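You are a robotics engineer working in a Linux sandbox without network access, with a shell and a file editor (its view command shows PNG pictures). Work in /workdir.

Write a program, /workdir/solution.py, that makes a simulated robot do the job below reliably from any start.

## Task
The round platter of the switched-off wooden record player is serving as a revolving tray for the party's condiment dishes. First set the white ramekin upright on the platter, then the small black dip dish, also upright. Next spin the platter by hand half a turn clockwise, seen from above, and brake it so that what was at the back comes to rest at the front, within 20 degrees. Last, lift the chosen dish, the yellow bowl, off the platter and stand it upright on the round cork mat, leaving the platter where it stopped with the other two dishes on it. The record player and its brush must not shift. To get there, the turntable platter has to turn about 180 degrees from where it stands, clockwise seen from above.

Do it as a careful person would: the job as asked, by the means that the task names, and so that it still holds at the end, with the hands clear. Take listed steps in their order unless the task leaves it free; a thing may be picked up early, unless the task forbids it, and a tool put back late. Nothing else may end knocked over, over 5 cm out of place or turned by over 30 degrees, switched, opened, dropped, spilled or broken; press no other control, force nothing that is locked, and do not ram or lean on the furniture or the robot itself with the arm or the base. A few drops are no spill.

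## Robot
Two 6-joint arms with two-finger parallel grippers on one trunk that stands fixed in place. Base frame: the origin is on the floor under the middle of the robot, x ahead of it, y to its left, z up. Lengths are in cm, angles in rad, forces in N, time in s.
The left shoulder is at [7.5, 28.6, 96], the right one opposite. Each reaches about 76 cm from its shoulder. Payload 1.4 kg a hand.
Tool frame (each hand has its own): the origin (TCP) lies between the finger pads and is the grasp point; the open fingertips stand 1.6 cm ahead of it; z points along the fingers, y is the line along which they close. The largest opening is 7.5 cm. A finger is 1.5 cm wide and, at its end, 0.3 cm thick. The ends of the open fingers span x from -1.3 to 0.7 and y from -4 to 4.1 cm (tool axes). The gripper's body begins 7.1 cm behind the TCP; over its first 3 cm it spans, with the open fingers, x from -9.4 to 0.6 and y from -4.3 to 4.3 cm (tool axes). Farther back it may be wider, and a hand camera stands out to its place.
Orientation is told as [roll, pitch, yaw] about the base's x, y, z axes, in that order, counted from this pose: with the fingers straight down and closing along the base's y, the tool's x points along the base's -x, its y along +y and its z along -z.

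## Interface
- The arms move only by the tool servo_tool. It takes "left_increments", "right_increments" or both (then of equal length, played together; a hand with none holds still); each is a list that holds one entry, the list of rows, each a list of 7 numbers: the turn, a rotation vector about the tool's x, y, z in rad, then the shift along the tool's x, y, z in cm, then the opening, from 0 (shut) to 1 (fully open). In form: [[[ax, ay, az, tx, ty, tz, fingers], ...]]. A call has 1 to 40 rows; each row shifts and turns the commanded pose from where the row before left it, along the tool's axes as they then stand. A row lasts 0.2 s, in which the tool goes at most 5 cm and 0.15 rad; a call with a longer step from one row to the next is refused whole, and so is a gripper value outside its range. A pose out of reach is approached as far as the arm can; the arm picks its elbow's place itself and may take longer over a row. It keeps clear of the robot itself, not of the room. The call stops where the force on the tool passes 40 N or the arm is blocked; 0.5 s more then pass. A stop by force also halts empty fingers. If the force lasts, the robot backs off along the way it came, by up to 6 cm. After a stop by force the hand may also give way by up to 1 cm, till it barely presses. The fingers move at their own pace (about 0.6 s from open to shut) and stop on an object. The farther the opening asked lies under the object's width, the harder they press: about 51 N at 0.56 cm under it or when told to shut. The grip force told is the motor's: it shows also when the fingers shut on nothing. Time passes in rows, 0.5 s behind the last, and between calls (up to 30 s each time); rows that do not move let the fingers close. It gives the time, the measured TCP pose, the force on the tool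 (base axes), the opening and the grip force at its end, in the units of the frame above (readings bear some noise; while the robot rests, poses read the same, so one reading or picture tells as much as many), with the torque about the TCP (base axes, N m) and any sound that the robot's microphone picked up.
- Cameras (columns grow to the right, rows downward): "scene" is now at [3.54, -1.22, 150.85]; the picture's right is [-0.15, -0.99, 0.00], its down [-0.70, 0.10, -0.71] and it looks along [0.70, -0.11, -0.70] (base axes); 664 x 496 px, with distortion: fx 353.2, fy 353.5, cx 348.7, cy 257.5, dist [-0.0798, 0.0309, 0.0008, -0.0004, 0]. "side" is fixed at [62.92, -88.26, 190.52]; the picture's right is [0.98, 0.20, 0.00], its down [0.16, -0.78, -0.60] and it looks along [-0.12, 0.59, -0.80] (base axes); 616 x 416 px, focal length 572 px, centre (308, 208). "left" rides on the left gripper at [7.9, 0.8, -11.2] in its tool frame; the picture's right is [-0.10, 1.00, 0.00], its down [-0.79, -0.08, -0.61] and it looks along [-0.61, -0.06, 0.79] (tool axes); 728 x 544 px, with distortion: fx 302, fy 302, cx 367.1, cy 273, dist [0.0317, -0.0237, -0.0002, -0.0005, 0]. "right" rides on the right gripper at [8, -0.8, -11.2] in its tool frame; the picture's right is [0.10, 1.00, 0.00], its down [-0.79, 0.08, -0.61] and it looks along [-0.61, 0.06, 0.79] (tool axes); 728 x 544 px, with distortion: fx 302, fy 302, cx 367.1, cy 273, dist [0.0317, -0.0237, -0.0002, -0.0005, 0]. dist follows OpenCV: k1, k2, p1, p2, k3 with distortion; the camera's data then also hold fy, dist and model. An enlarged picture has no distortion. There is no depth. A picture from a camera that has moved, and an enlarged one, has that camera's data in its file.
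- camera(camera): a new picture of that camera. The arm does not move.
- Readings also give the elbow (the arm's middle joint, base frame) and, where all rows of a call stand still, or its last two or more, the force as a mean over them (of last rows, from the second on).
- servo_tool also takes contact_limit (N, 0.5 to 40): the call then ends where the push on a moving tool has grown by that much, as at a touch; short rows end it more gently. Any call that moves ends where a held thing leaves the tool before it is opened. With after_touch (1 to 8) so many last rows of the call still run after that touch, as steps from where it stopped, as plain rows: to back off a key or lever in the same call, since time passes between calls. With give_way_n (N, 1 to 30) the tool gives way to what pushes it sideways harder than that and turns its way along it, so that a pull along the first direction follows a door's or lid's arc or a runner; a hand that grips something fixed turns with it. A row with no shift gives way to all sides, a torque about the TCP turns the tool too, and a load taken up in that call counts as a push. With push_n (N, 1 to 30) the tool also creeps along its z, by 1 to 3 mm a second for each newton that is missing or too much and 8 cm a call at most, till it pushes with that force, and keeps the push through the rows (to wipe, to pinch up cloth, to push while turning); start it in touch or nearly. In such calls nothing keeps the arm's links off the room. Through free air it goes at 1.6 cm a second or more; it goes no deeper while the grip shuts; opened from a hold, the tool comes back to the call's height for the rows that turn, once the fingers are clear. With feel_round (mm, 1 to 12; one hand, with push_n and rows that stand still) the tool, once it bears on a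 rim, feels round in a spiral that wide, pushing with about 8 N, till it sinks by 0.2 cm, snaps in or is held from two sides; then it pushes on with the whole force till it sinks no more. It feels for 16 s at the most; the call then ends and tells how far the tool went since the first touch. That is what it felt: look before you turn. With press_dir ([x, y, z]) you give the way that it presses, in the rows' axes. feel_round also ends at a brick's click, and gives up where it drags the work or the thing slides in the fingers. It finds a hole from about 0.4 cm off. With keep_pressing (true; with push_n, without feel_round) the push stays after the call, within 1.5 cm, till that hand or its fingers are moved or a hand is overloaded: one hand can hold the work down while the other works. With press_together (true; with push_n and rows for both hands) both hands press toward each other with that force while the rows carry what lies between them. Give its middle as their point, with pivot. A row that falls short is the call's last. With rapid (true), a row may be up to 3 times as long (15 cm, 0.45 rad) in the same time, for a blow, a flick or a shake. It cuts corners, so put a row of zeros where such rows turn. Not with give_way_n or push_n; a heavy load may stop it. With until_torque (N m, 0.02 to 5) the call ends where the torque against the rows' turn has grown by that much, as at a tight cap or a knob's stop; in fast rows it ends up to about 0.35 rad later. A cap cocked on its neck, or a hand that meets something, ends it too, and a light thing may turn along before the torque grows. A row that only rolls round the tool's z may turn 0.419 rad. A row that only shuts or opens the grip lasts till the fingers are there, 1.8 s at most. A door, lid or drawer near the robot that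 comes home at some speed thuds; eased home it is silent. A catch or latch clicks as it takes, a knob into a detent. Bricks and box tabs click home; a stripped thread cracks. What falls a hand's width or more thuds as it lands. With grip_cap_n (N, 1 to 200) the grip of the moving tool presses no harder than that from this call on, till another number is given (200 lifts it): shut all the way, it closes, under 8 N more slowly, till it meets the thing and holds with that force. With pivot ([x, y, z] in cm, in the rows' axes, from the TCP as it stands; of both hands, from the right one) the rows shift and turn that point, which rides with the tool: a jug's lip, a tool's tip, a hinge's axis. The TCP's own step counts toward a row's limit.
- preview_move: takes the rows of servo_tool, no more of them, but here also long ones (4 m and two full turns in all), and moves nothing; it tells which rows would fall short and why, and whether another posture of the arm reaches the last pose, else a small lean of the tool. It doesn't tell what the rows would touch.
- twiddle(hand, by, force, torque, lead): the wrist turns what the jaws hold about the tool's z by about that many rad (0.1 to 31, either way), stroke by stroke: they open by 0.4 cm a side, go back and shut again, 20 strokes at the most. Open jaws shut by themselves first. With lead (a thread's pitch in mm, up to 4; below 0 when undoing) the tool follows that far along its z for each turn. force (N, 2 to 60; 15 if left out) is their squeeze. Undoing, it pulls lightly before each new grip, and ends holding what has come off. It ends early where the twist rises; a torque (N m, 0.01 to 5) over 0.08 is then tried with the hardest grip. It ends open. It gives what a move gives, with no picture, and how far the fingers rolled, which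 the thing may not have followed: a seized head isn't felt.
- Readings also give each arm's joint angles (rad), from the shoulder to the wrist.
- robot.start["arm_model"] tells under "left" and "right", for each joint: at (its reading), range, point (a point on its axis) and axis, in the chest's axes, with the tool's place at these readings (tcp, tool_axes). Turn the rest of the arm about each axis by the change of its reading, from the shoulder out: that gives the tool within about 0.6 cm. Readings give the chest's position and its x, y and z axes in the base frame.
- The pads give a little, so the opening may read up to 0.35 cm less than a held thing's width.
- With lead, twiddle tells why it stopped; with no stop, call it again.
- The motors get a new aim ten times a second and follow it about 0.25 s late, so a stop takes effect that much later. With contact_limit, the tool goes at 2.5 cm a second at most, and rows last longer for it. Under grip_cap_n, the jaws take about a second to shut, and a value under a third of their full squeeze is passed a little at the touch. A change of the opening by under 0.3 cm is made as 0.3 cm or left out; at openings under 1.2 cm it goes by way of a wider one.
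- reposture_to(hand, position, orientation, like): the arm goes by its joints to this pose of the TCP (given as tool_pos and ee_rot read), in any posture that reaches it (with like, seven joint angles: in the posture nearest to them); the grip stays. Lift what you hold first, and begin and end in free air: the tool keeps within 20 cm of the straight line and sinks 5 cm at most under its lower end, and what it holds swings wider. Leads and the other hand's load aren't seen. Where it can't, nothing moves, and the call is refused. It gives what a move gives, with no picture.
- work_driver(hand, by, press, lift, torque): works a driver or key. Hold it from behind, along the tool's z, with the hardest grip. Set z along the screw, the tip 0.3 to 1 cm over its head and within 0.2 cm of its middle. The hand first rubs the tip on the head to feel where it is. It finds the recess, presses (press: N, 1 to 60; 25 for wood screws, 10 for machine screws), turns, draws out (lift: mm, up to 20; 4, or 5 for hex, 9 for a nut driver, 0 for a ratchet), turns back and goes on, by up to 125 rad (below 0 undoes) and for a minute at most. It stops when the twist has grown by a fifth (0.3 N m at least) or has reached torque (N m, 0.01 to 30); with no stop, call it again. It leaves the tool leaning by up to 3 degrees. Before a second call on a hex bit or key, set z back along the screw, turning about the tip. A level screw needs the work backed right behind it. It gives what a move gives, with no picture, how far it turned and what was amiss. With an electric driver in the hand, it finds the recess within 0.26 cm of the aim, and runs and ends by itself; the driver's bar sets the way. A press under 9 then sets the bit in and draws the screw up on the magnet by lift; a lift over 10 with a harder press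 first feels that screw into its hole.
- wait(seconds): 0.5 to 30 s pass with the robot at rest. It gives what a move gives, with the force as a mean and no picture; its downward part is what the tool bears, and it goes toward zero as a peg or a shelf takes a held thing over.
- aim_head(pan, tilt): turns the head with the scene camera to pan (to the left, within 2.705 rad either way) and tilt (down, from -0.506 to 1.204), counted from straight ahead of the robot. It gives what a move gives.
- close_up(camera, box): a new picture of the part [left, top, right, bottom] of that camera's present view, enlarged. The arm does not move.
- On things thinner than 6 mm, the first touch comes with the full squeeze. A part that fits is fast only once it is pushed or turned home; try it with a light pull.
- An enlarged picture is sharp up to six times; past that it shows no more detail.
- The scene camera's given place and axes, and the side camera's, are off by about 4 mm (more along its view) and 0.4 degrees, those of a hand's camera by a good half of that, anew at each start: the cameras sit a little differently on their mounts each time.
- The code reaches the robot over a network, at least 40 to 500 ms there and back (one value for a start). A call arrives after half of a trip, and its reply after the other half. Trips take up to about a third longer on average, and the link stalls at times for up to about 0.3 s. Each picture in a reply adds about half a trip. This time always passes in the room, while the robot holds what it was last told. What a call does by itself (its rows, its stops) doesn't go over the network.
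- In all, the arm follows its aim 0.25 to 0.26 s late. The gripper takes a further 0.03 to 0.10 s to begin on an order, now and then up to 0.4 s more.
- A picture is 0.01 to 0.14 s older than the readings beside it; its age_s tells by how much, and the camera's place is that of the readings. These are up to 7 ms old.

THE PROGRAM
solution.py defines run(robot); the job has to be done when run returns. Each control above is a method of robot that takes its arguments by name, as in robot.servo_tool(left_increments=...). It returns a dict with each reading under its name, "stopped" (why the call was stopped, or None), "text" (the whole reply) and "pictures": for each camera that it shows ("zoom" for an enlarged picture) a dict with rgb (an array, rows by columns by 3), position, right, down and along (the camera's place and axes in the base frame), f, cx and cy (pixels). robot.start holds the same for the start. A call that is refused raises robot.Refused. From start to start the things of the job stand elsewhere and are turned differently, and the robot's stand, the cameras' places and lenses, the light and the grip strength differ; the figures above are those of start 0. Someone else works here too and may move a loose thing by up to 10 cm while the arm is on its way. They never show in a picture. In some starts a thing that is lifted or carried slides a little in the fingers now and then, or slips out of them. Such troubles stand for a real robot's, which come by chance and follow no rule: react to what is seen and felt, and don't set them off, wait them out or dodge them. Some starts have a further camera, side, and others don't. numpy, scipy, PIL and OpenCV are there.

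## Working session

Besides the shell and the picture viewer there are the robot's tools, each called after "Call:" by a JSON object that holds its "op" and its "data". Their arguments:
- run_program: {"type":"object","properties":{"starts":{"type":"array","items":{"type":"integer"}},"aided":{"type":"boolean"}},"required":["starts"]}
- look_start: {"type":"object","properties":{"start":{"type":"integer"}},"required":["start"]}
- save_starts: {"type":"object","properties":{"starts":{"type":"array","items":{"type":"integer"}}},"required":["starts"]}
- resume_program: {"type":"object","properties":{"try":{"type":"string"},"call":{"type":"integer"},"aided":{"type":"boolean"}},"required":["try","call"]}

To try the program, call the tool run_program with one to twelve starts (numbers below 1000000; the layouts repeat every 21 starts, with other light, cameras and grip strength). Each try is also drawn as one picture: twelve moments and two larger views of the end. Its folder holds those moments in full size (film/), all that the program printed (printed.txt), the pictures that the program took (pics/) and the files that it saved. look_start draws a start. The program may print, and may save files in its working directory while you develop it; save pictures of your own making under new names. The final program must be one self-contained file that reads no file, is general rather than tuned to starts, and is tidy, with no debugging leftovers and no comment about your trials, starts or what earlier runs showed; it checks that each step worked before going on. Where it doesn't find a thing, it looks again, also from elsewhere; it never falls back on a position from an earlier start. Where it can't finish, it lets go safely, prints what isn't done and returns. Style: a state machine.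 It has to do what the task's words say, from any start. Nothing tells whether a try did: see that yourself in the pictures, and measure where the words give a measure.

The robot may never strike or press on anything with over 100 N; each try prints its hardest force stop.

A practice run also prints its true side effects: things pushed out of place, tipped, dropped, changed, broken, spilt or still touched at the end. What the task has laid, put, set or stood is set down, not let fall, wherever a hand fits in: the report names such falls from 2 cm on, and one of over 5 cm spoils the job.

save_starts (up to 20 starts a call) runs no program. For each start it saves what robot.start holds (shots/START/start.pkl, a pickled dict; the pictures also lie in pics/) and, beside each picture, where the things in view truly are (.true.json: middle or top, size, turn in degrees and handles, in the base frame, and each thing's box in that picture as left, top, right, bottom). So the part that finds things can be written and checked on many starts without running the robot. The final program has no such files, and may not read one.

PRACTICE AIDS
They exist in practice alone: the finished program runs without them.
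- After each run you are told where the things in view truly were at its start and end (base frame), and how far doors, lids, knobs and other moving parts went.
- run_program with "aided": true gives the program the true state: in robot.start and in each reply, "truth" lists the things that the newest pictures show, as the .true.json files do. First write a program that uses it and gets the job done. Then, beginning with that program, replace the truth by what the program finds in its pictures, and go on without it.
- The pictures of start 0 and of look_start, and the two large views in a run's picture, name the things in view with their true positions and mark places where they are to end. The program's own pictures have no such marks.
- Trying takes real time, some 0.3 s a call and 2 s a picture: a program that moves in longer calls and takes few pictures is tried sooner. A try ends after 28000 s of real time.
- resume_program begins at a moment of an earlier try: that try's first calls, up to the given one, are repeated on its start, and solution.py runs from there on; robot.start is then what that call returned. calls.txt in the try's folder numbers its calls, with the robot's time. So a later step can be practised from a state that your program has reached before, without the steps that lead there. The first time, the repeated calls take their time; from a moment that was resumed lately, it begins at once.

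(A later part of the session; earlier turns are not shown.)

```bash
cd /workdir && cat src/c_plan.py src/d_arm.py
```

```text
# ---------------------------------------------------------------- planning

HOVER = 5.0             # the hand waits this far over a dish or a place
SECOND_LEG = 4.0        # the price of setting a dish down on the way


@dataclass
class Pinch:
    """A hold on a dish's wall: the tool's pose in the dish's frame, at the rim's +x point."""
    position: np.ndarray
    axes: np.ndarray
    outward: np.ndarray     # the way along the wall out of the dish
    slant: float
    side: int

    def tool_pose(self, foot, angle):
        spin = about_z(angle)
        return foot + spin @ self.position, spin @ self.axes


def make_pinch(dish, side, slant):
    """The fingers straddle the wall and are slanted along it, which lengthens the arm's reach."""
    down = -np.array([np.sin(dish.flare), 0.0, np.cos(dish.flare)])
    closing = side * np.array([np.cos(dish.flare), 0.0, -np.sin(dish.flare)])
    back = np.cross(closing, down)
    axes = np.c_[back, closing, down] @ turn([0.0, -slant, 0.0])
    behind = dish.bite * np.tan(slant)
    ahead = 1.3 * np.cos(slant) + max(0.0, (dish.bite - 1.3 * np.sin(slant)) * np.tan(0.72 - slant))
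    rim = np.array([dish.radius - dish.wall / 2 - 0.15, 0.0, dish.height])
    tip = rim + dish.bite * down + back * (ahead - behind) / 2
    return Pinch(tip - axes @ FINGERTIP, axes, -down, slant, side)


def all_pinches(dish):
    return [make_pinch(dish, side, slant) for side in (-1, 1) for slant in np.radians([12, 22, 32, 40, 47, 53, 58, 63])]


@dataclass
class Leg:
    """One arm takes a dish and sets it down."""
    cost: float
    hand: str
    pinch: Pinch
    take_angle: float
    goal: np.ndarray
    put_angle: float


def pinch_costs(scene, base, dish, pinch, feet):
    """For each place of the dish: the cost of the best way to hold it there, and its angle."""
    angles = np.radians(np.arange(0.0, 360.0, 7.5))
    position, axes = pinch.tool_pose(feet[:, None, :], angles)
    axes = np.broadcast_to(axes, position.shape + (3,))
    cost = (arm_strain(base, position, axes) + arm_strain(base, position + 3.0 * UP, axes)) / 2
    able = np.isfinite(cost)
    if able.any():
        position, axes = position[able], axes[able]
        fingers = room_for(scene, finger_balls(dish.jaws), position, axes, table=False, platter=False, mat=False)
        body = room_for(scene, BODY_BALLS, position, axes)
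        cost[able] += crowding(fingers, 0.2, 1.8) + crowding(body, 0.7, 3.0)
    return cost.min(1), angles[cost.argmin(1)]


def leg_table(scene, bases, dish, starts, goals):
    """The cheapest leg for each pair of a start and a goal, as costs and a function that gives the leg."""
    scene = scene.without(dish)
    options, tables = [], []
    for hand, base in bases.items():
        for pinch in all_pinches(dish):
            take_cost, take_angle = pinch_costs(scene, base, dish, pinch, starts)
            if not np.isfinite(take_cost).any():
                continue
            put_cost, put_angle = pinch_costs(scene, base, dish, pinch, goals)
            hidden_from_head = pinch.side * base[1] < 0
            tables.append(take_cost[:, None] + put_cost + ((pinch.slant - 0.45) / 0.5) ** 2 + 2.0 * hidden_from_head)
            options.append((hand, pinch, take_angle, put_angle))
    tables = np.array(tables + [np.full((len(starts), len(goals)), np.inf)])

    def leg(start, goal):
        best = tables[:, start, goal].argmin()
        hand, pinch, take_angle, put_angle = options[best]
        return Leg(tables[best, start, goal], hand, pinch, take_angle[start], goals[goal], put_angle[goal])

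    return tables.min(0), leg


def free_spots(scene, dish, spots, price, least, plenty, **supports):
    """Those spots where the dish has room, with their prices."""
    room = room_for(scene.without(dish), dish_balls(dish), spots, np.eye(3), **supports)
    price = price + crowding(room, least, plenty)
    return spots[np.isfinite(price)], price[np.isfinite(price)]


def platter_spots(scene, dish):
    border, angle = (grid.ravel() for grid in np.meshgrid([1.0, 1.6, 2.4], np.radians(np.arange(0, 360, 8))))
    spots = scene.platter + (PLATTER_RADIUS - dish.radius - border)[:, None] * heading(angle)
    return free_spots(scene, dish, spots, (2.4 - border) ** 2 * 0.6, 1.0, 2.6, platter=False, table=False)


def mat_spots(scene, dish):
    offset, angle = (grid.ravel() for grid in np.meshgrid([0.0, 1.5, 3.0], np.radians(np.arange(0, 360, 30))))
    spots = scene.mat + offset[:, None] * heading(angle)
    return free_spots(scene, dish, spots, (offset / 2.0) ** 2, 0.5, 2.0, mat=False, table=False)


def table_spots(scene, dish):
    """Places beside the record player where one hand can leave a dish for the other."""
    inset, y = (grid.ravel() for grid in np.meshgrid([2.5, 3.5, 5.0, 7.0, 10.0], np.arange(-31.0, -50.0, -1.25)))
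    spots = scene.from_player(np.c_[TOP_EDGE + dish.foot + inset, y, np.full(len(y), -PLATTER_HEIGHT)])
    return free_spots(scene, dish, spots, crowding(inset, 1.5, 5.0), 1.0, 2.5, table=False)


def routes(scene, bases, dish, goals):
    """For each goal the cost of bringing the dish there, and a function that gives the first leg."""
    start = scene.dishes[dish][None]
    direct, direct_leg = leg_table(scene, bases, dish, start, goals)
    stops, stop_price = table_spots(scene, dish)
    if not len(stops):
        return direct[0], lambda goal: direct_leg(0, goal)
    first, first_leg = leg_table(scene, bases, dish, start, stops)
    second, _ = leg_table(scene, bases, dish, stops, goals)
    relayed = (first[0] + stop_price + SECOND_LEG)[:, None] + second

    def leg(goal):
        if direct[0, goal] <= relayed[:, goal].min():
            return direct_leg(0, goal)
        return first_leg(0, relayed[:, goal].argmin())

    return np.minimum(direct[0], relayed.min(0)), leg


def plan_leg(scene, bases, dish):
    """The next leg of the dish's way to where the job wants it, or None."""
    goals, price = (mat_spots if dish == BOWL else platter_spots)(scene, dish)
    if not len(goals):
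        return None
    cost, leg = routes(scene, bases, dish, goals)
    cost = cost + price
    if dish == RAMEKIN and DIP_DISH in scene.dishes:
        cost = cost + np.minimum(cost_for_dip_dish(scene.without(RAMEKIN), bases, goals), 50.0)
    return leg(cost.argmin()) if np.isfinite(cost.min()) else None


def cost_for_dip_dish(scene, bases, taken):
    """What it will cost to bring the dip dish, for each place that the ramekin may take."""
    goals, price = platter_spots(scene, DIP_DISH)
    cost, _ = routes(scene, bases, DIP_DISH, goals)
    between = goals[None] - taken[:, None]
    gap = flat_length(between) - RAMEKIN.radius - DIP_DISH.radius
    past_the_ramekin = between[..., 1] > 0
    return np.min(cost + price + crowding(gap, 1.4, 3.0) + 3.0 * past_the_ramekin, axis=1)


def arc_between(base, start, end, count=13):
    """Poses from start to end, swung round the arm's base."""
    share = np.linspace(0.0, 1.0, count)
    first, last = start[0] - base, end[0] - base
    sweep = wrap(bearing(last) - bearing(first))
    radius = flat_length(first) + share * (flat_length(last) - flat_length(first))
    height = first[2] + share * (last[2] - first[2])
    position = base + radius[:, None] * heading(bearing(first) + share * sweep) + height[:, None] * UP
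    rest = turn_of(about_z(-sweep) @ end[1] @ start[1].T)
    return position, about_z(share * sweep) @ turn(share[:, None] * rest) @ start[1]


def plan_transit(scene, base, start, end, balls):
    """Poses that lead up from start, across with room to spare, and down to end; or None."""
    best_cost, best = np.inf, None
    for level in np.arange(min(start[0][2], end[0][2]), scene.platter[2] + 24.0, 1.5):
        for pull_in in (0.0, 2.5, 5.0, 9.0):
            corners = []
            for position, axes in (start, end):
                rise = max(level - position[2], 0.0)
                inward = min(pull_in, rise) * (flat_length(position - base) > 55.0)
                corners.append((position + rise * UP - inward * heading(bearing(position - base)), axes))
            parts = [arc_between(base, start, corners[0], 4), arc_between(base, *corners, 25),
                     arc_between(base, corners[1], end, 4)]
            position, axes = (np.concatenate(part) for part in zip(*parts))
            strain = arm_strain(base, position, axes)
            room = room_for(scene, balls, position, axes)
            from_ends = np.minimum(length(position - start[0]), length(position - end[0]))
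            wanted = np.minimum(3.0, np.minimum(room[0] + 0.2 * length(position - start[0]),
                                                room[-1] + 0.2 * length(position - end[0])))
            lack = np.max(wanted - room)
            if lack > 1.6 or not np.isfinite(strain[from_ends > 1.5]).all():
                continue
            cost = (8.0 * lack + 0.15 * length(np.diff(position, axis=0)).sum() + np.minimum(strain, 6.0).mean())
            if cost < best_cost:
                best_cost, best = cost, list(zip(position, axes))[1:]
    return best


def fingertip_pose(base, tip, slant, skew):
    """The tool pose that puts the corner of the shut fingers at tip, pointing away from the base."""
    axes = about_z(bearing(tip - base) + skew) @ turn([0.0, -slant, 0.0]) @ FINGERS_DOWN
    return tip - axes @ FINGERTIP, axes


@dataclass
class Stroke:
    """A fingertip on the platter takes it along an arc."""
    hand: str
    radius: float
    start: float
    sweep: float        # counter-clockwise
    slant: float
    skew: float

    def poses(self, scene, base):
        angles = self.start + np.linspace(0.0, self.sweep, 40)
        return list(zip(*fingertip_pose(base, scene.platter + self.radius * heading(angles), self.slant, self.skew)))


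def plan_stroke(scene, bases, sweep):
    """The stroke that best trades the share of the sweep it does against narrow gaps and strain; or None."""
    steps = int(np.ceil(abs(sweep) / 0.2))
    turned = np.linspace(0.0, sweep, steps + 1)
    scenes = [scene.turned(angle) for angle in turned]
    left_over = np.abs(sweep - turned)
    unfinished = np.where(left_over > 1e-6, 2.0 + 1.5 * np.maximum(left_over - 1.0, 0), 0.0)
    unfinished[np.abs(turned) < min(0.5, abs(sweep)) - 1e-6] = np.inf
    starts = np.radians(np.arange(0.0, 360.0, 6.0))
    best_cost, best = np.inf, None
    for (hand, base), radius, slant, skew in product(bases.items(), (7.5, 9.5, 11.5), (0.2, 0.45, 0.7), (-0.6, 0.0, 0.6)):
        cost = np.full((steps + 1, len(starts)), np.inf)
        alive = np.arange(len(starts))
        for step, angle in enumerate(turned):
            position, axes = fingertip_pose(base, scene.platter + radius * heading(starts[alive] + angle), slant, skew)
            cost[step, alive] = (
                arm_strain(base, position, axes)
                + crowding(room_for(scenes[step], finger_balls(0.0), position, axes, platter=False, plinth=False), 1.2, 3.0)
                + crowding(room_for(scenes[step], BODY_BALLS, position, axes), 1.5, 3.5))
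            alive = alive[np.isfinite(cost[step, alive])]
            if not len(alive):
                break
        cost = np.maximum.accumulate(cost) + unfinished[:, None] + ((radius - 11.0) / 3.0) ** 2 + abs(slant - 0.35)
        step, start = np.unravel_index(cost.argmin(), cost.shape)
        if cost[step, start] < best_cost:
            best_cost, best = cost[step, start], Stroke(hand, radius, starts[start], turned[step], slant, skew)
    return best


# ---------------------------------------------------------------- moving

ROW_TIME, TURN_SPEED = 0.2, 0.5
SLACK = np.array([0.012, 0.007, 0.007])     # rad by which shoulder, elbow and wrist trail their command


class Trouble(Exception):
    """A step did not work."""


def timed(poses, speed):
    """The first pose, then one for each row along the poses, easing in and out."""
    position, axes = np.array([p for p, _ in poses]), np.array([a for _, a in poses])
    steps, turns = np.diff(position, axis=0), turn_of(np.swapaxes(axes[:-1], 1, 2) @ axes[1:])
    clock = np.r_[0.0, np.cumsum(np.maximum(length(steps) / speed, length(turns) / TURN_SPEED) + 1e-6)]
    count = int(np.ceil(clock[-1] / ROW_TIME))
    pace = np.r_[0.0, np.convolve(np.ones(count), np.ones(min(count, 4)))]
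    along = np.interp(np.cumsum(pace) / pace.sum() * clock[-1], clock, np.arange(len(clock)))
    index = np.minimum(along.astype(int), len(steps) - 1)
    share = (along - index)[:, None]
    return position[index] + share * steps[index], axes[index] @ turn(share * turns[index])


class Arm:
    """One arm.  Its poses are the readings, corrected by what the cameras showed of their error."""

    def __init__(self, robot, hand):
        self.robot, self.hand, self.reading = robot, hand, robot.start
        joints = np.array(robot.start["arm_model"][hand]["point"]) + robot.start["chest position"]
        self.base = np.array([joints[0, 0], joints[0, 1], joints[1, 2]])
        self.shift, self.twist = np.zeros(3), np.eye(3)
        self.lead = np.zeros(3)
        self.jaws = self.opening
        aside = np.sign(self.base[1]) * 0.7
        self.rest_pose = self.base + 25.0 * heading(aside) + 3.0 * UP, about_z(aside) @ FINGERS_DOWN

    @property
    def opening(self):
        return self.reading[f"{self.hand}_opening"]

    @property
    def force(self):
        return np.array(self.reading[f"{self.hand}_wrist_force"])

    @property
    def read_pose(self):
        axes = Rotation.from_euler("xyz", self.reading[f"{self.hand}_ee_rot"]).as_matrix() @ FINGERS_DOWN
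        return np.array(self.reading[f"{self.hand}_tool_pos"]), axes

    @property
    def pose(self):
        position, axes = self.read_pose
        return position + self.shift, self.twist @ axes

    def send(self, moves, **options):
        fingers = float(np.clip(self.jaws / FULL_OPENING, 0.0, 1.0))
        rows = [[*map(float, move), fingers] for move in moves]
        self.reading = self.robot.servo_tool(**{f"{self.hand}_increments": [rows]}, **options)
        return self.reading["stopped"]

    def hold_still(self, rows=1, **options):
        return self.send(np.zeros((rows, 6)), **options)

    def set_jaws(self, opening, rows=2, **options):
        self.jaws = opening
        return self.hold_still(rows, **options)

    def follow(self, path, speed=14.0):
        """Go through the poses of path.  Gives why the call stopped, if it did.

        Friction leaves the lifting joints behind their command, so the command leads each by its
        slack in the direction in which it moves.
        """
        position, axes = timed([self.pose, *path], speed)
        position, axes = position - self.shift, self.twist.T @ axes
        posture = Posture(self.base, position, axes)
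        leads = [self.lead]
        for change in np.diff(posture.lifting_joints, axis=0):
            leads.append(np.clip(leads[-1] + np.clip(2.5 * change, -SLACK, SLACK), -SLACK, SLACK))
        extra = np.array(leads) - self.lead
        levers = np.sum(extra[..., None] * (position[:, None] - posture.lifting_pivots), 1)
        position = position + np.cross(posture.across, levers)
        axes = turn(posture.across * extra.sum(1, keepdims=True)) @ axes
        backward = np.swapaxes(axes[:-1], 1, 2)
        moves = np.c_[turn_of(backward @ axes[1:]), (backward @ np.diff(position, axis=0)[..., None])[..., 0]]
        for first in range(0, len(moves), 40):
            stopped = self.send(moves[first:first + 40])
            if stopped:
                self.lead = np.zeros(3)
                return stopped
        short = posture.lifting_joints[-1] - Posture(self.base, *self.read_pose).lifting_joints
        self.lead = np.clip(leads[-1] + short, -SLACK, SLACK)
        return None

    def move(self, path, speed=14.0):
        stopped = self.follow(path, speed)
        if stopped:
            raise Trouble(f"the {self.hand} arm was stopped: {stopped}")

    def settle(self, position, axes, speed=8.0, tolerance=0.25):
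        """Go straight to a pose, and make up for what the soft joints leave."""
        for _ in range(3):
            at, frame = self.pose
            if length(position - at) < tolerance and length(turn_of(frame.T @ axes)) < 0.025:
                return
            self.move([(position, axes)], speed)

    def travel(self, scene, end, balls=None, speed=16.0):
        if balls is None:
            balls = np.vstack([finger_balls(max(self.jaws, self.opening)), BODY_BALLS])
        path = plan_transit(scene, self.base, self.pose, end, balls)
        if path is None:
            raise Trouble(f"no free way for the {self.hand} arm")
        self.move(path, speed)

    def nudge(self, shift, speed=4.0):
        position, axes = self.pose
        self.move([(position + shift, axes)], speed)

    def touch_down(self, position, axes):
        """Lower the hand onto what it should meet at that pose.  Gives how far the command went beyond."""
        beyond = 0.0
        for _ in range(14):
            at = self.pose[0]
            if at[2] < position[2] - 2.5:
                break
            drift = np.clip(position - at, -0.3, 0.3) * (beyond < 0.4)
            self.nudge(np.r_[drift[:2], -0.6], 2.5)
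            sunk = at[2] - self.pose[0][2]
            beyond = beyond + 0.6 - sunk if sunk < 0.3 else 0.0
            if beyond > (0.9 if at[2] < position[2] + 0.6 else 1.9):
                return beyond
        raise Trouble("nothing was felt under the hand")

    def look(self):
        return Edges(self.robot.camera(camera=self.hand)["pictures"][self.hand])

    def calibrate(self, edges, shape, spread, lean, swivel=0.0, least=SEEN):
        """Learn the readings' error from where the hand's picture shows a shape of the scene."""
        believed, read = self.pose[0], self.read_pose[0]
        sighting = fit_shape(edges, posed(shape, -believed), read, spread, lean, swivel, self.twist.T)
        if sighting.support > least:
            self.twist = sighting.axes.T
            self.shift = believed + self.twist @ (read - sighting.position) - read
        return sighting.support > least
```

```bash
cd /workdir && cat src/e_job.py dev/hook.py dev/lib.py build.sh
```

```text
# ---------------------------------------------------------------- the job

HALF_TURN, TURN_TOLERANCE = np.radians(-177.0), np.radians(7.0)
MOST_TROUBLES, MOST_ROUNDS = 8, 30


class State(Enum):
    FIND_PLAYER = auto()
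    SURVEY = auto()
    CHOOSE = auto()
    APPROACH = auto()
    GRASP = auto()
    CARRY = auto()
    SET_DOWN = auto()
    SPIN = auto()
    WITHDRAW = auto()
    RECOVER = auto()
    REPORT = auto()
    DONE = auto()


class Job:
    """The state machine: each state is the method of its name, which gives the next state."""

    def __init__(self, robot):
        self.robot, self.eyes = robot, Eyes(robot)
        self.arms = {hand: Arm(robot, hand) for hand in ("left", "right")}
        self.bases = {hand: arm.base for hand, arm in self.arms.items()}
        self.scene = None
        self.platter_angle = 0.0        # counter-clockwise, since the start
        self.expected_turn = 0.0        # since the last survey
        self.arm = self.dish = self.leg = None
        self.hold = None                # the Pinch with which the dish is held now
        self.troubles = self.rounds = 0

    def run(self):
        state = State.FIND_PLAYER
        while state is not State.DONE:
            try:
                state = getattr(self, state.name.lower())()
            except (Trouble, self.robot.Refused) as trouble:
                print(f"{state.name}: {trouble}")
                self.troubles += 1
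                state = State.RECOVER if self.troubles < MOST_TROUBLES + 3 else State.REPORT

    # -- looking

    def other_cameras(self, pan):
        """Aims the head in turn at pan and beside it, and gives the name of each camera to try."""
        for aside, tilt in ((0.0, 0.88), (-0.45, 0.8), (0.45, 0.95)):
            self.eyes.aim(pan + aside, tilt)
            yield "scene"
        if "side" in self.robot.start["pictures"]:
            yield "side"

    def find_player(self):
        for arm in self.arms.values():
            arm.move([arm.rest_pose])
        for camera in self.other_cameras(0.0):
            self.scene = self.eyes.find_player(camera)
            if self.scene:
                return State.SURVEY
        return State.REPORT

    def survey(self):
        before, scene = self.scene, Scene(self.scene.platter, self.scene.yaw)
        for camera in self.other_cameras(bearing(before.from_player([0.0, -25.0, 0.0]))):
            seen = self.eyes.find_things(camera, before)
            scene = replace(scene, mat=seen.mat if scene.mat is None else scene.mat,
                            dishes={**seen.dishes, **scene.dishes}, leans={**seen.leans, **scene.leans})
            if scene.mat is not None and len(scene.dishes) == len(DISHES):
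                break
        self.platter_angle += platter_turn(before, scene, self.expected_turn)
        self.scene, self.expected_turn = scene, 0.0
        return State.CHOOSE

    def upright(self, dish):
        return lean_of(self.scene.leans[dish]) < 0.12

    def served(self, dish):
        there = self.scene.on_mat if dish == BOWL else self.scene.on_platter
        return there(dish) and self.upright(dish)

    def choose(self):
        self.rounds += 1
        if self.troubles >= MOST_TROUBLES or self.rounds > MOST_ROUNDS:
            return State.REPORT
        waiting = [dish for dish in (RAMEKIN, DIP_DISH, BOWL) if not self.served(dish)]
        if not waiting:
            return State.REPORT
        self.dish = waiting[0]
        if self.dish == BOWL and self.scene.on_platter(BOWL) and abs(HALF_TURN - self.platter_angle) > TURN_TOLERANCE:
            return State.SPIN
        if self.dish not in self.scene.dishes:
            raise Trouble(f"the {self.dish.name} is not to be seen standing anywhere")
        if self.dish == BOWL and self.scene.mat is None:
            raise Trouble("the cork mat is not to be seen")
        self.leg = plan_leg(self.scene, self.bases, self.dish)
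        if self.leg is None:
            raise Trouble(f"no hand can take the {self.dish.name} and bring it on")
        self.arm = self.arms[self.leg.hand]
        return State.APPROACH

    # -- moving a dish

    def take_pose(self):
        position, axes = self.leg.pinch.tool_pose(self.scene.dishes[self.dish], self.leg.take_angle)
        return position, axes, about_z(self.leg.take_angle) @ self.leg.pinch.outward

    def approach(self):
        arm, dish = self.arm, self.dish
        position, axes, outward = self.take_pose()
        arm.jaws = dish.jaws
        arm.travel(self.scene, (position + 3.0 * outward + 3.0 * UP - 2.5 * axes[:, 2], axes))
        shape = posed(dish_shape(dish), self.scene.dishes[dish])
        if not arm.calibrate(arm.look(), shape, 1.5, 0.06):
            raise Trouble(f"the {dish.name} is not where it was")
        arm.settle(position + (dish.bite + 1.3) * outward, axes)
        if not arm.calibrate(arm.look(), shape, 0.4, 0.02):
            raise Trouble(f"the {dish.name} is not under the fingers")
        return State.GRASP

    def grasp(self):
        arm, dish = self.arm, self.dish
        position, axes, outward = self.take_pose()
        arm.settle(position + (dish.bite + 0.6) * outward, axes, 4.0, 0.4)
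        arm.settle(position, axes, 3.0)
        arm.set_jaws(0.0, 3)
        if not 0.12 < arm.opening < 1.3:
            raise Trouble(f"the fingers did not shut on the wall of the {dish.name}")
        self.hold = self.leg.pinch
        self.scene = self.scene.without(dish)
        arm.nudge(3.0 * UP)
        arm.settle(position + 2.5 * UP, axes, tolerance=1.0)
        self.check_hold(arm.look())
        return State.CARRY

    def check_hold(self, edges):
        """See how the dish lies in the fingers now."""
        arm, hold = self.arm, self.hold
        if arm.opening < 0.1:
            raise Trouble(f"the {self.dish.name} is no longer in the fingers")
        position, axes = arm.read_pose
        frame = axes @ hold.axes.T
        dish = fit_shape(edges, posed(dish_shape(self.dish), -hold.position), position, 0.5, 0.1, axes=frame)
        if dish.support > SEEN:
            self.hold = replace(hold, position=hold.position + (position - dish.position) @ dish.axes,
                                axes=dish.axes.T @ axes)

    def load_balls(self):
        balls = dish_balls(self.dish)
        balls[:, :3] = (balls[:, :3] - self.hold.position) @ self.hold.axes
        return np.vstack([balls, finger_balls(0.5), BODY_BALLS])

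    def carry(self):
        arm = self.arm
        position, axes = self.hold.tool_pose(self.leg.goal, self.leg.put_angle)
        arm.travel(self.scene, (position + 4.0 * UP, axes), self.load_balls(), 11.0)
        edges = arm.look()
        self.check_hold(edges)
        arm.calibrate(edges, landmarks(self.scene, edges.picture), 1.0, 0.04, 0.04, 0.3)
        return State.SET_DOWN

    def set_down(self):
        arm = self.arm
        position, axes = self.hold.tool_pose(self.leg.goal, self.leg.put_angle)
        arm.settle(position + 1.3 * UP, axes, 5.0, 0.4)
        beyond = arm.touch_down(position, axes)
        self.let_go(beyond)
        return State.WITHDRAW

    def let_go(self, pressed):
        arm, hold = self.arm, self.hold
        outward = arm.pose[1] @ hold.axes.T @ hold.outward
        arm.send([np.r_[np.zeros(3), pressed * UP @ arm.read_pose[1]]])
        arm.set_jaws(self.dish.jaws - 0.5)
        self.hold = None
        position, axes = arm.pose
        clear = position + (self.dish.bite + 0.5) * outward
        arm.move([(clear, axes), (clear + 3.0 * UP, axes)], 5.0)
        self.scene = self.scene.with_dish(self.dish, self.leg.goal)

    # -- turning the platter

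    def spin(self):
        stroke = plan_stroke(self.scene, self.bases, HALF_TURN - self.platter_angle)
        if stroke is None:
            raise Trouble("no free place on the platter for a fingertip")
        arm = self.arm = self.arms[stroke.hand]
        poses = stroke.poses(self.scene, arm.base)
        position, axes = poses[0]
        arm.jaws = 0.0
        arm.travel(self.scene, (position + 7.5 * UP, axes))
        edges = arm.look()
        if not arm.calibrate(edges, landmarks(self.scene, edges.picture), 1.3, 0.06, 0.05, 0.3):
            raise Trouble("the hand does not see the platter as expected")
        arm.settle(position + 4.5 * UP, axes, tolerance=0.6)
        arm.settle(position + 1.2 * UP, axes, 5.0, 0.5)
        pressed = arm.touch_down(position, axes)
        arm.nudge(-0.8 * UP)
        level = (arm.pose[0] - position) * UP
        self.expected_turn = stroke.sweep
        arm.move([(at + level, frame) for at, frame in poses[1:]], 5.0)
        arm.hold_still(3)
        self.scene_in_motion = self.scene.turned(stroke.sweep)
        arm.nudge((pressed + 0.8 + 7.0) * UP, 7.0)
        return State.WITHDRAW

    # -- ending a step

    def withdraw(self):
        self.arm.travel(self.scene.turned(self.expected_turn), self.arm.rest_pose)
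        return State.SURVEY

    def recover(self):
        arm = self.arm
        if self.scene is None:
            return State.FIND_PLAYER
        if arm is None:
            return State.SURVEY
        self.hold = None
        arm.set_jaws(self.dish.jaws)
        arm.nudge(5.0 * UP)
        return State.WITHDRAW

    def report(self):
        if self.scene is None:
            print("Not done: the record player was not found, and nothing was moved.")
            return State.DONE
        degrees = -np.degrees(self.platter_angle)
        checks = [(self.served(RAMEKIN), "the ramekin does not stand on the platter"),
                  (self.served(DIP_DISH), "the dip dish does not stand on the platter"),
                  (abs(degrees - 180.0) < 20.0, f"the platter has turned {degrees:.0f} of 180 degrees"),
                  (self.served(BOWL), "the yellow bowl does not stand on the cork mat")]
        missing = [text for good, text in checks if not good]
        print(f"Not done: {'; '.join(missing)}." if missing else f"Done; the platter has turned {degrees:.0f} degrees.")
        return State.DONE


def platter_turn(before, after, expected):
    """How far the platter turned between two surveys, by the dishes that rode on it."""
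    turns = []
    for dish in DISHES:
        if before.on_platter(dish) and after.on_platter(dish) and dish in before.leans:
            old, new = before.dishes[dish] - before.platter, after.dishes[dish] - after.platter
            if abs(flat_length(new) - flat_length(old)) < 0.8 and flat_length(new) > 3.0:
                turns.append(expected + wrap(bearing(new) - bearing(old) - expected))
    return float(np.median(turns)) if turns else expected


def run(robot):
    Job(robot).run()


# ======== development hook (not part of the final program)
import pickle as _pk, time as _tm, traceback as _tb
np.set_printoptions(precision=2,suppress=True,linewidth=200,sign=' ')
_LOG=[];_FITS=[];_PICS=[];_T=[0]
def _log(*a): _LOG.append('%6.1f '%_T[0]+' '.join(str(x) for x in a))
_print=print
def print(*a): _log('PRINT',*a);_print(*a)
_fit=fit_shape
def fit_shape(edges,shape,position,spread,lean=0.,swivel=0.,axes=np.eye(3)):
    r=_fit(edges,shape,position,spread,lean,swivel,axes);pic=edges.picture
    k=[i for i,p in enumerate(_PICS) if p is pic]
    if not k: _PICS.append(pic);k=[len(_PICS)-1]
    who='<'.join(f.name for f in _tb.extract_stack()[::-1][1:6] if not f.name.startswith(('_','<','run')))
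    _FITS.append(dict(pic=k[0],who=who,t=_T[0],support=r.support,fit=posed(shape,r.position,r.axes)(pic['position']),guess=posed(shape,position,axes)(pic['position']),args=(position,spread,lean,swivel,axes),position=r.position,axes=r.axes))
    if 'search' not in who: _log('   fit#%d'%(len(_FITS)-1),who,'sup %.2f'%r.support,'d',r.position-position,'rot',np.degrees(turn_of(r.axes@axes.T)))
    return r
def _wrap(cls,name,after):
    f=getattr(cls,name)
    def _g(self,*a,**k):
        r=f(self,*a,**k);after(self,r,*a,**k);return r
    setattr(cls,name,_g)
def _sent(s,r,moves,**k):
    _T[0]=s.reading['time_s']
    extra=[l for l in s.reading['text'].split('\n') if not l.startswith(('time_s','left','right','chest','head'))]
    _log('      ',s.hand[0],'rows',len(moves),s.pose[0],'F',s.force,'open',s.opening,s.reading[s.hand+'_finger_force'],r or '',extra or '')
_wrap(Arm,'send',_sent)
def _fol(s,r,path,*a,**k): _LOG[-1]+=' err %s %.1f'%(s.pose[0]-path[-1][0],np.degrees(length(turn_of(s.pose[1].T@path[-1][1]))))
_wrap(Arm,'follow',_fol)
_CAL=[]
def _cal(s,r,*a,**k):
    _log('   CAL',s.hand,r,'shift',s.shift,'twist',np.degrees(turn_of(s.twist)));_CAL.append((s.hand,r,s.reading[s.hand+'_joint angles'],s.read_pose,s.shift,s.twist,len(_FITS)-1))
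_wrap(Arm,'calibrate',_cal)
_SC=[]
def _sv(s,r):
    _SC.append(dict(t=_T[0],platter=s.scene.platter,yaw=s.scene.yaw,mat=s.scene.mat,dishes={d.name:v for d,v in s.scene.dishes.items()},npic=len(_PICS)))
    _log('SCENE',s.scene.platter,'yaw %.1f'%np.degrees(s.scene.yaw),'mat',s.scene.mat,*['%s %s %.0f;'%(d.name.split()[-1],v,np.degrees(lean_of(s.scene.leans[d]))) for d,v in s.scene.dishes.items()],'angle %.1f'%np.degrees(s.platter_angle))
_wrap(Job,'survey',_sv)
for _s in State:
    if hasattr(Job,_s.name.lower()): _wrap(Job,_s.name.lower(),lambda s,r:_log('->',r.name))
_pl=plan_leg
def plan_leg(scene,bases,dish,*a,**k):
    l=_pl(scene,bases,dish,*a,**k)
    if l: _log('LEG',dish.name,l.hand,'cost %.1f side %d slant %.0f take %.0f put %.0f'%(l.cost,l.pinch.side,np.degrees(l.pinch.slant),np.degrees(l.take_angle),np.degrees(l.put_angle)),l.goal)
    return l
_ps=plan_stroke
def plan_stroke(*a):
    l=_ps(*a)
    if l: _log('STROKE',l.hand,l.radius,np.degrees([l.start,l.sweep,l.slant,l.skew]))
    return l
_run=run
def run(robot):
    try: _run(robot)
    except Exception:
        _log(_tb.format_exc());raise
    finally:
        open('log.txt','w').write('\n'.join(_LOG)+'\n')
        _pk.dump(dict(fits=_FITS,pics=_PICS,cal=_CAL,scenes=_SC,model=robot.start['arm_model']),open('out.pkl','wb'))
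import pickle,sys,time,glob,json,os
exec(''.join(open('/workdir/src/'+f).read() for f in sorted(os.listdir('/workdir/src')) if f.endswith('.py')))
np.set_printoptions(precision=2,suppress=True,linewidth=200,sign=' ')
D={'ramekin':RAMEKIN,'dip dish':DIP_DISH,'olive bowl':BOWL}
def tfoot(T,n): return np.array([*T[n]['centre'][:2],T[n]['centre'][2]-D[n].height/2])
def draw(pic,outlines,size=(440,330),crop=True,text=''):
    im=pic['rgb'][...,::-1].copy();U=[project(pic,o[0]) for o in outlines]
    x0,y0,s=0,0,size[0]/im.shape[1]
    if crop:
        u=np.clip(np.vstack(U[:1]),0,im.shape[1::-1]);lo,hi=u.min(0),u.max(0);w=max(hi[0]-lo[0],(hi[1]-lo[1])*4/3,10)*1.3;s=size[0]/w;x0=(lo[0]+hi[0])/2-w/2;y0=(lo[1]+hi[1])/2-w*3/8
    im=cv2.warpAffine(im,np.array([[s,0,-x0*s],[0,s,-y0*s]],float),size)
    for u,c in zip(U,[(0,0,255),(0,255,0),(255,0,0),(255,0,255),(0,255,255)]):
        for x,y in u:
            if abs(x)<1e4 and abs(y)<1e4: cv2.circle(im,(int((x-x0)*s*8),int((y-y0)*s*8)),9,c,-1,cv2.LINE_AA,3)
    cv2.putText(im,text,(3,13),0,.42,(0,0,0),3);cv2.putText(im,text,(3,13),0,.42,(0,255,255),1)
    return im
def grid(ims,cols=4,out='/tmp/s.png'):
    ims=list(ims)
    while len(ims)%cols: ims.append(0*ims[0])
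    cv2.imwrite(out,np.vstack([np.hstack(ims[i:i+cols]) for i in range(0,len(ims),cols)]))
cd /workdir; cat src/*.py > solution.py; [ "$1" = final ] || cat dev/hook.py >> solution.py; python3 -c "import ast;ast.parse(open('solution.py').read())"; python3 -c "import solution"; rm -rf __pycache__
```

Call:
{"op": "run_program", "data": {"starts": [4]}}

```text
start 4: the program ran to its end; ended at 284 s after 129 calls; force stops 0; side effects: none; picture: runs/008_start4/film.png
truly, at the start (base frame, cm): ramekin middle [57.0, -17.0, 76.1], turned 90.0 degrees; turntable mat top [68.0, 14.5, 81.8], turned 90.0 degrees; dip dish middle [58.7, -34.4, 75.2], turned -146.0 degrees; turntable platter middle [68.0, 14.5, 81.0], turned to -0.0 degrees (shut 0.0, open 360.0); olive bowl middle [75.5, 12.0, 84.0], turned 90.0 degrees; cork record rest middle [76.7, -23.8, 74.6], turned 94.0 degrees; record brush middle [56.7, 36.8, 76.1], turned -171.0 degrees; record player middle [68.0, 10.0, 78.4], turned -90.0 degrees; record speed dial middle [55.5, -6.5, 80.9], turned to 0.0 degrees (shut 0.0, open 120.0)
truly, at the end (base frame, cm): ramekin middle [76.2, 14.9, 83.9], turned -66.0 degrees; turntable mat top [68.0, 14.5, 81.8], turned -77.0 degrees; dip dish middle [70.9, 22.5, 83.0], turned 59.0 degrees; turntable platter middle [68.0, 14.5, 81.0], turned to 166.9 degrees (shut 0.0, open 360.0); olive bowl middle [76.7, -23.7, 77.4], turned -117.0 degrees; cork record rest middle [76.7, -23.8, 74.6], turned 94.0 degrees; record brush middle [56.7, 36.8, 76.1], turned -171.0 degrees; record player middle [68.0, 10.0, 78.4], turned -90.0 degrees
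truly, parts that move: turntable platter turns from 0 (shut) to 360 (open) degrees: -0 at the start, -0 to 176.8 on the way, 166.9 at the end; record speed dial turns from 0 (shut) to 120 (open) degrees: 0 at the start, 0 to 0 on the way, 0 at the end; cue lever turns from 0 (shut) to 60 (open) degrees: 59.9 at the start, 59.2 to 59.9 on the way, 59.2 at the end; tone arm turns from 0 (shut) to 28 (open) degrees: 0 at the start, 0 to 0 on the way, 0 at the end; arm lift slides from 0 (shut) to 8 (open) mm: 8 at the start, 7.9 to 8 on the way, 7.9 at the end; sideboard top drawer slides from 0 (shut) to 288 (open) mm: 0 at the start, 0 to 0 on the way, 0 at the end; sideboard third drawer slides from 0 (shut) to 288 (open) mm: 0 at the start, 0 to 0 on the way, 0 at the end; diffuser key slides from 0 (shut) to 3 (open) mm: -0 at the start, -0 to -0 on the way, -0 at the end
Done; the platter has turned 165 degrees.
```

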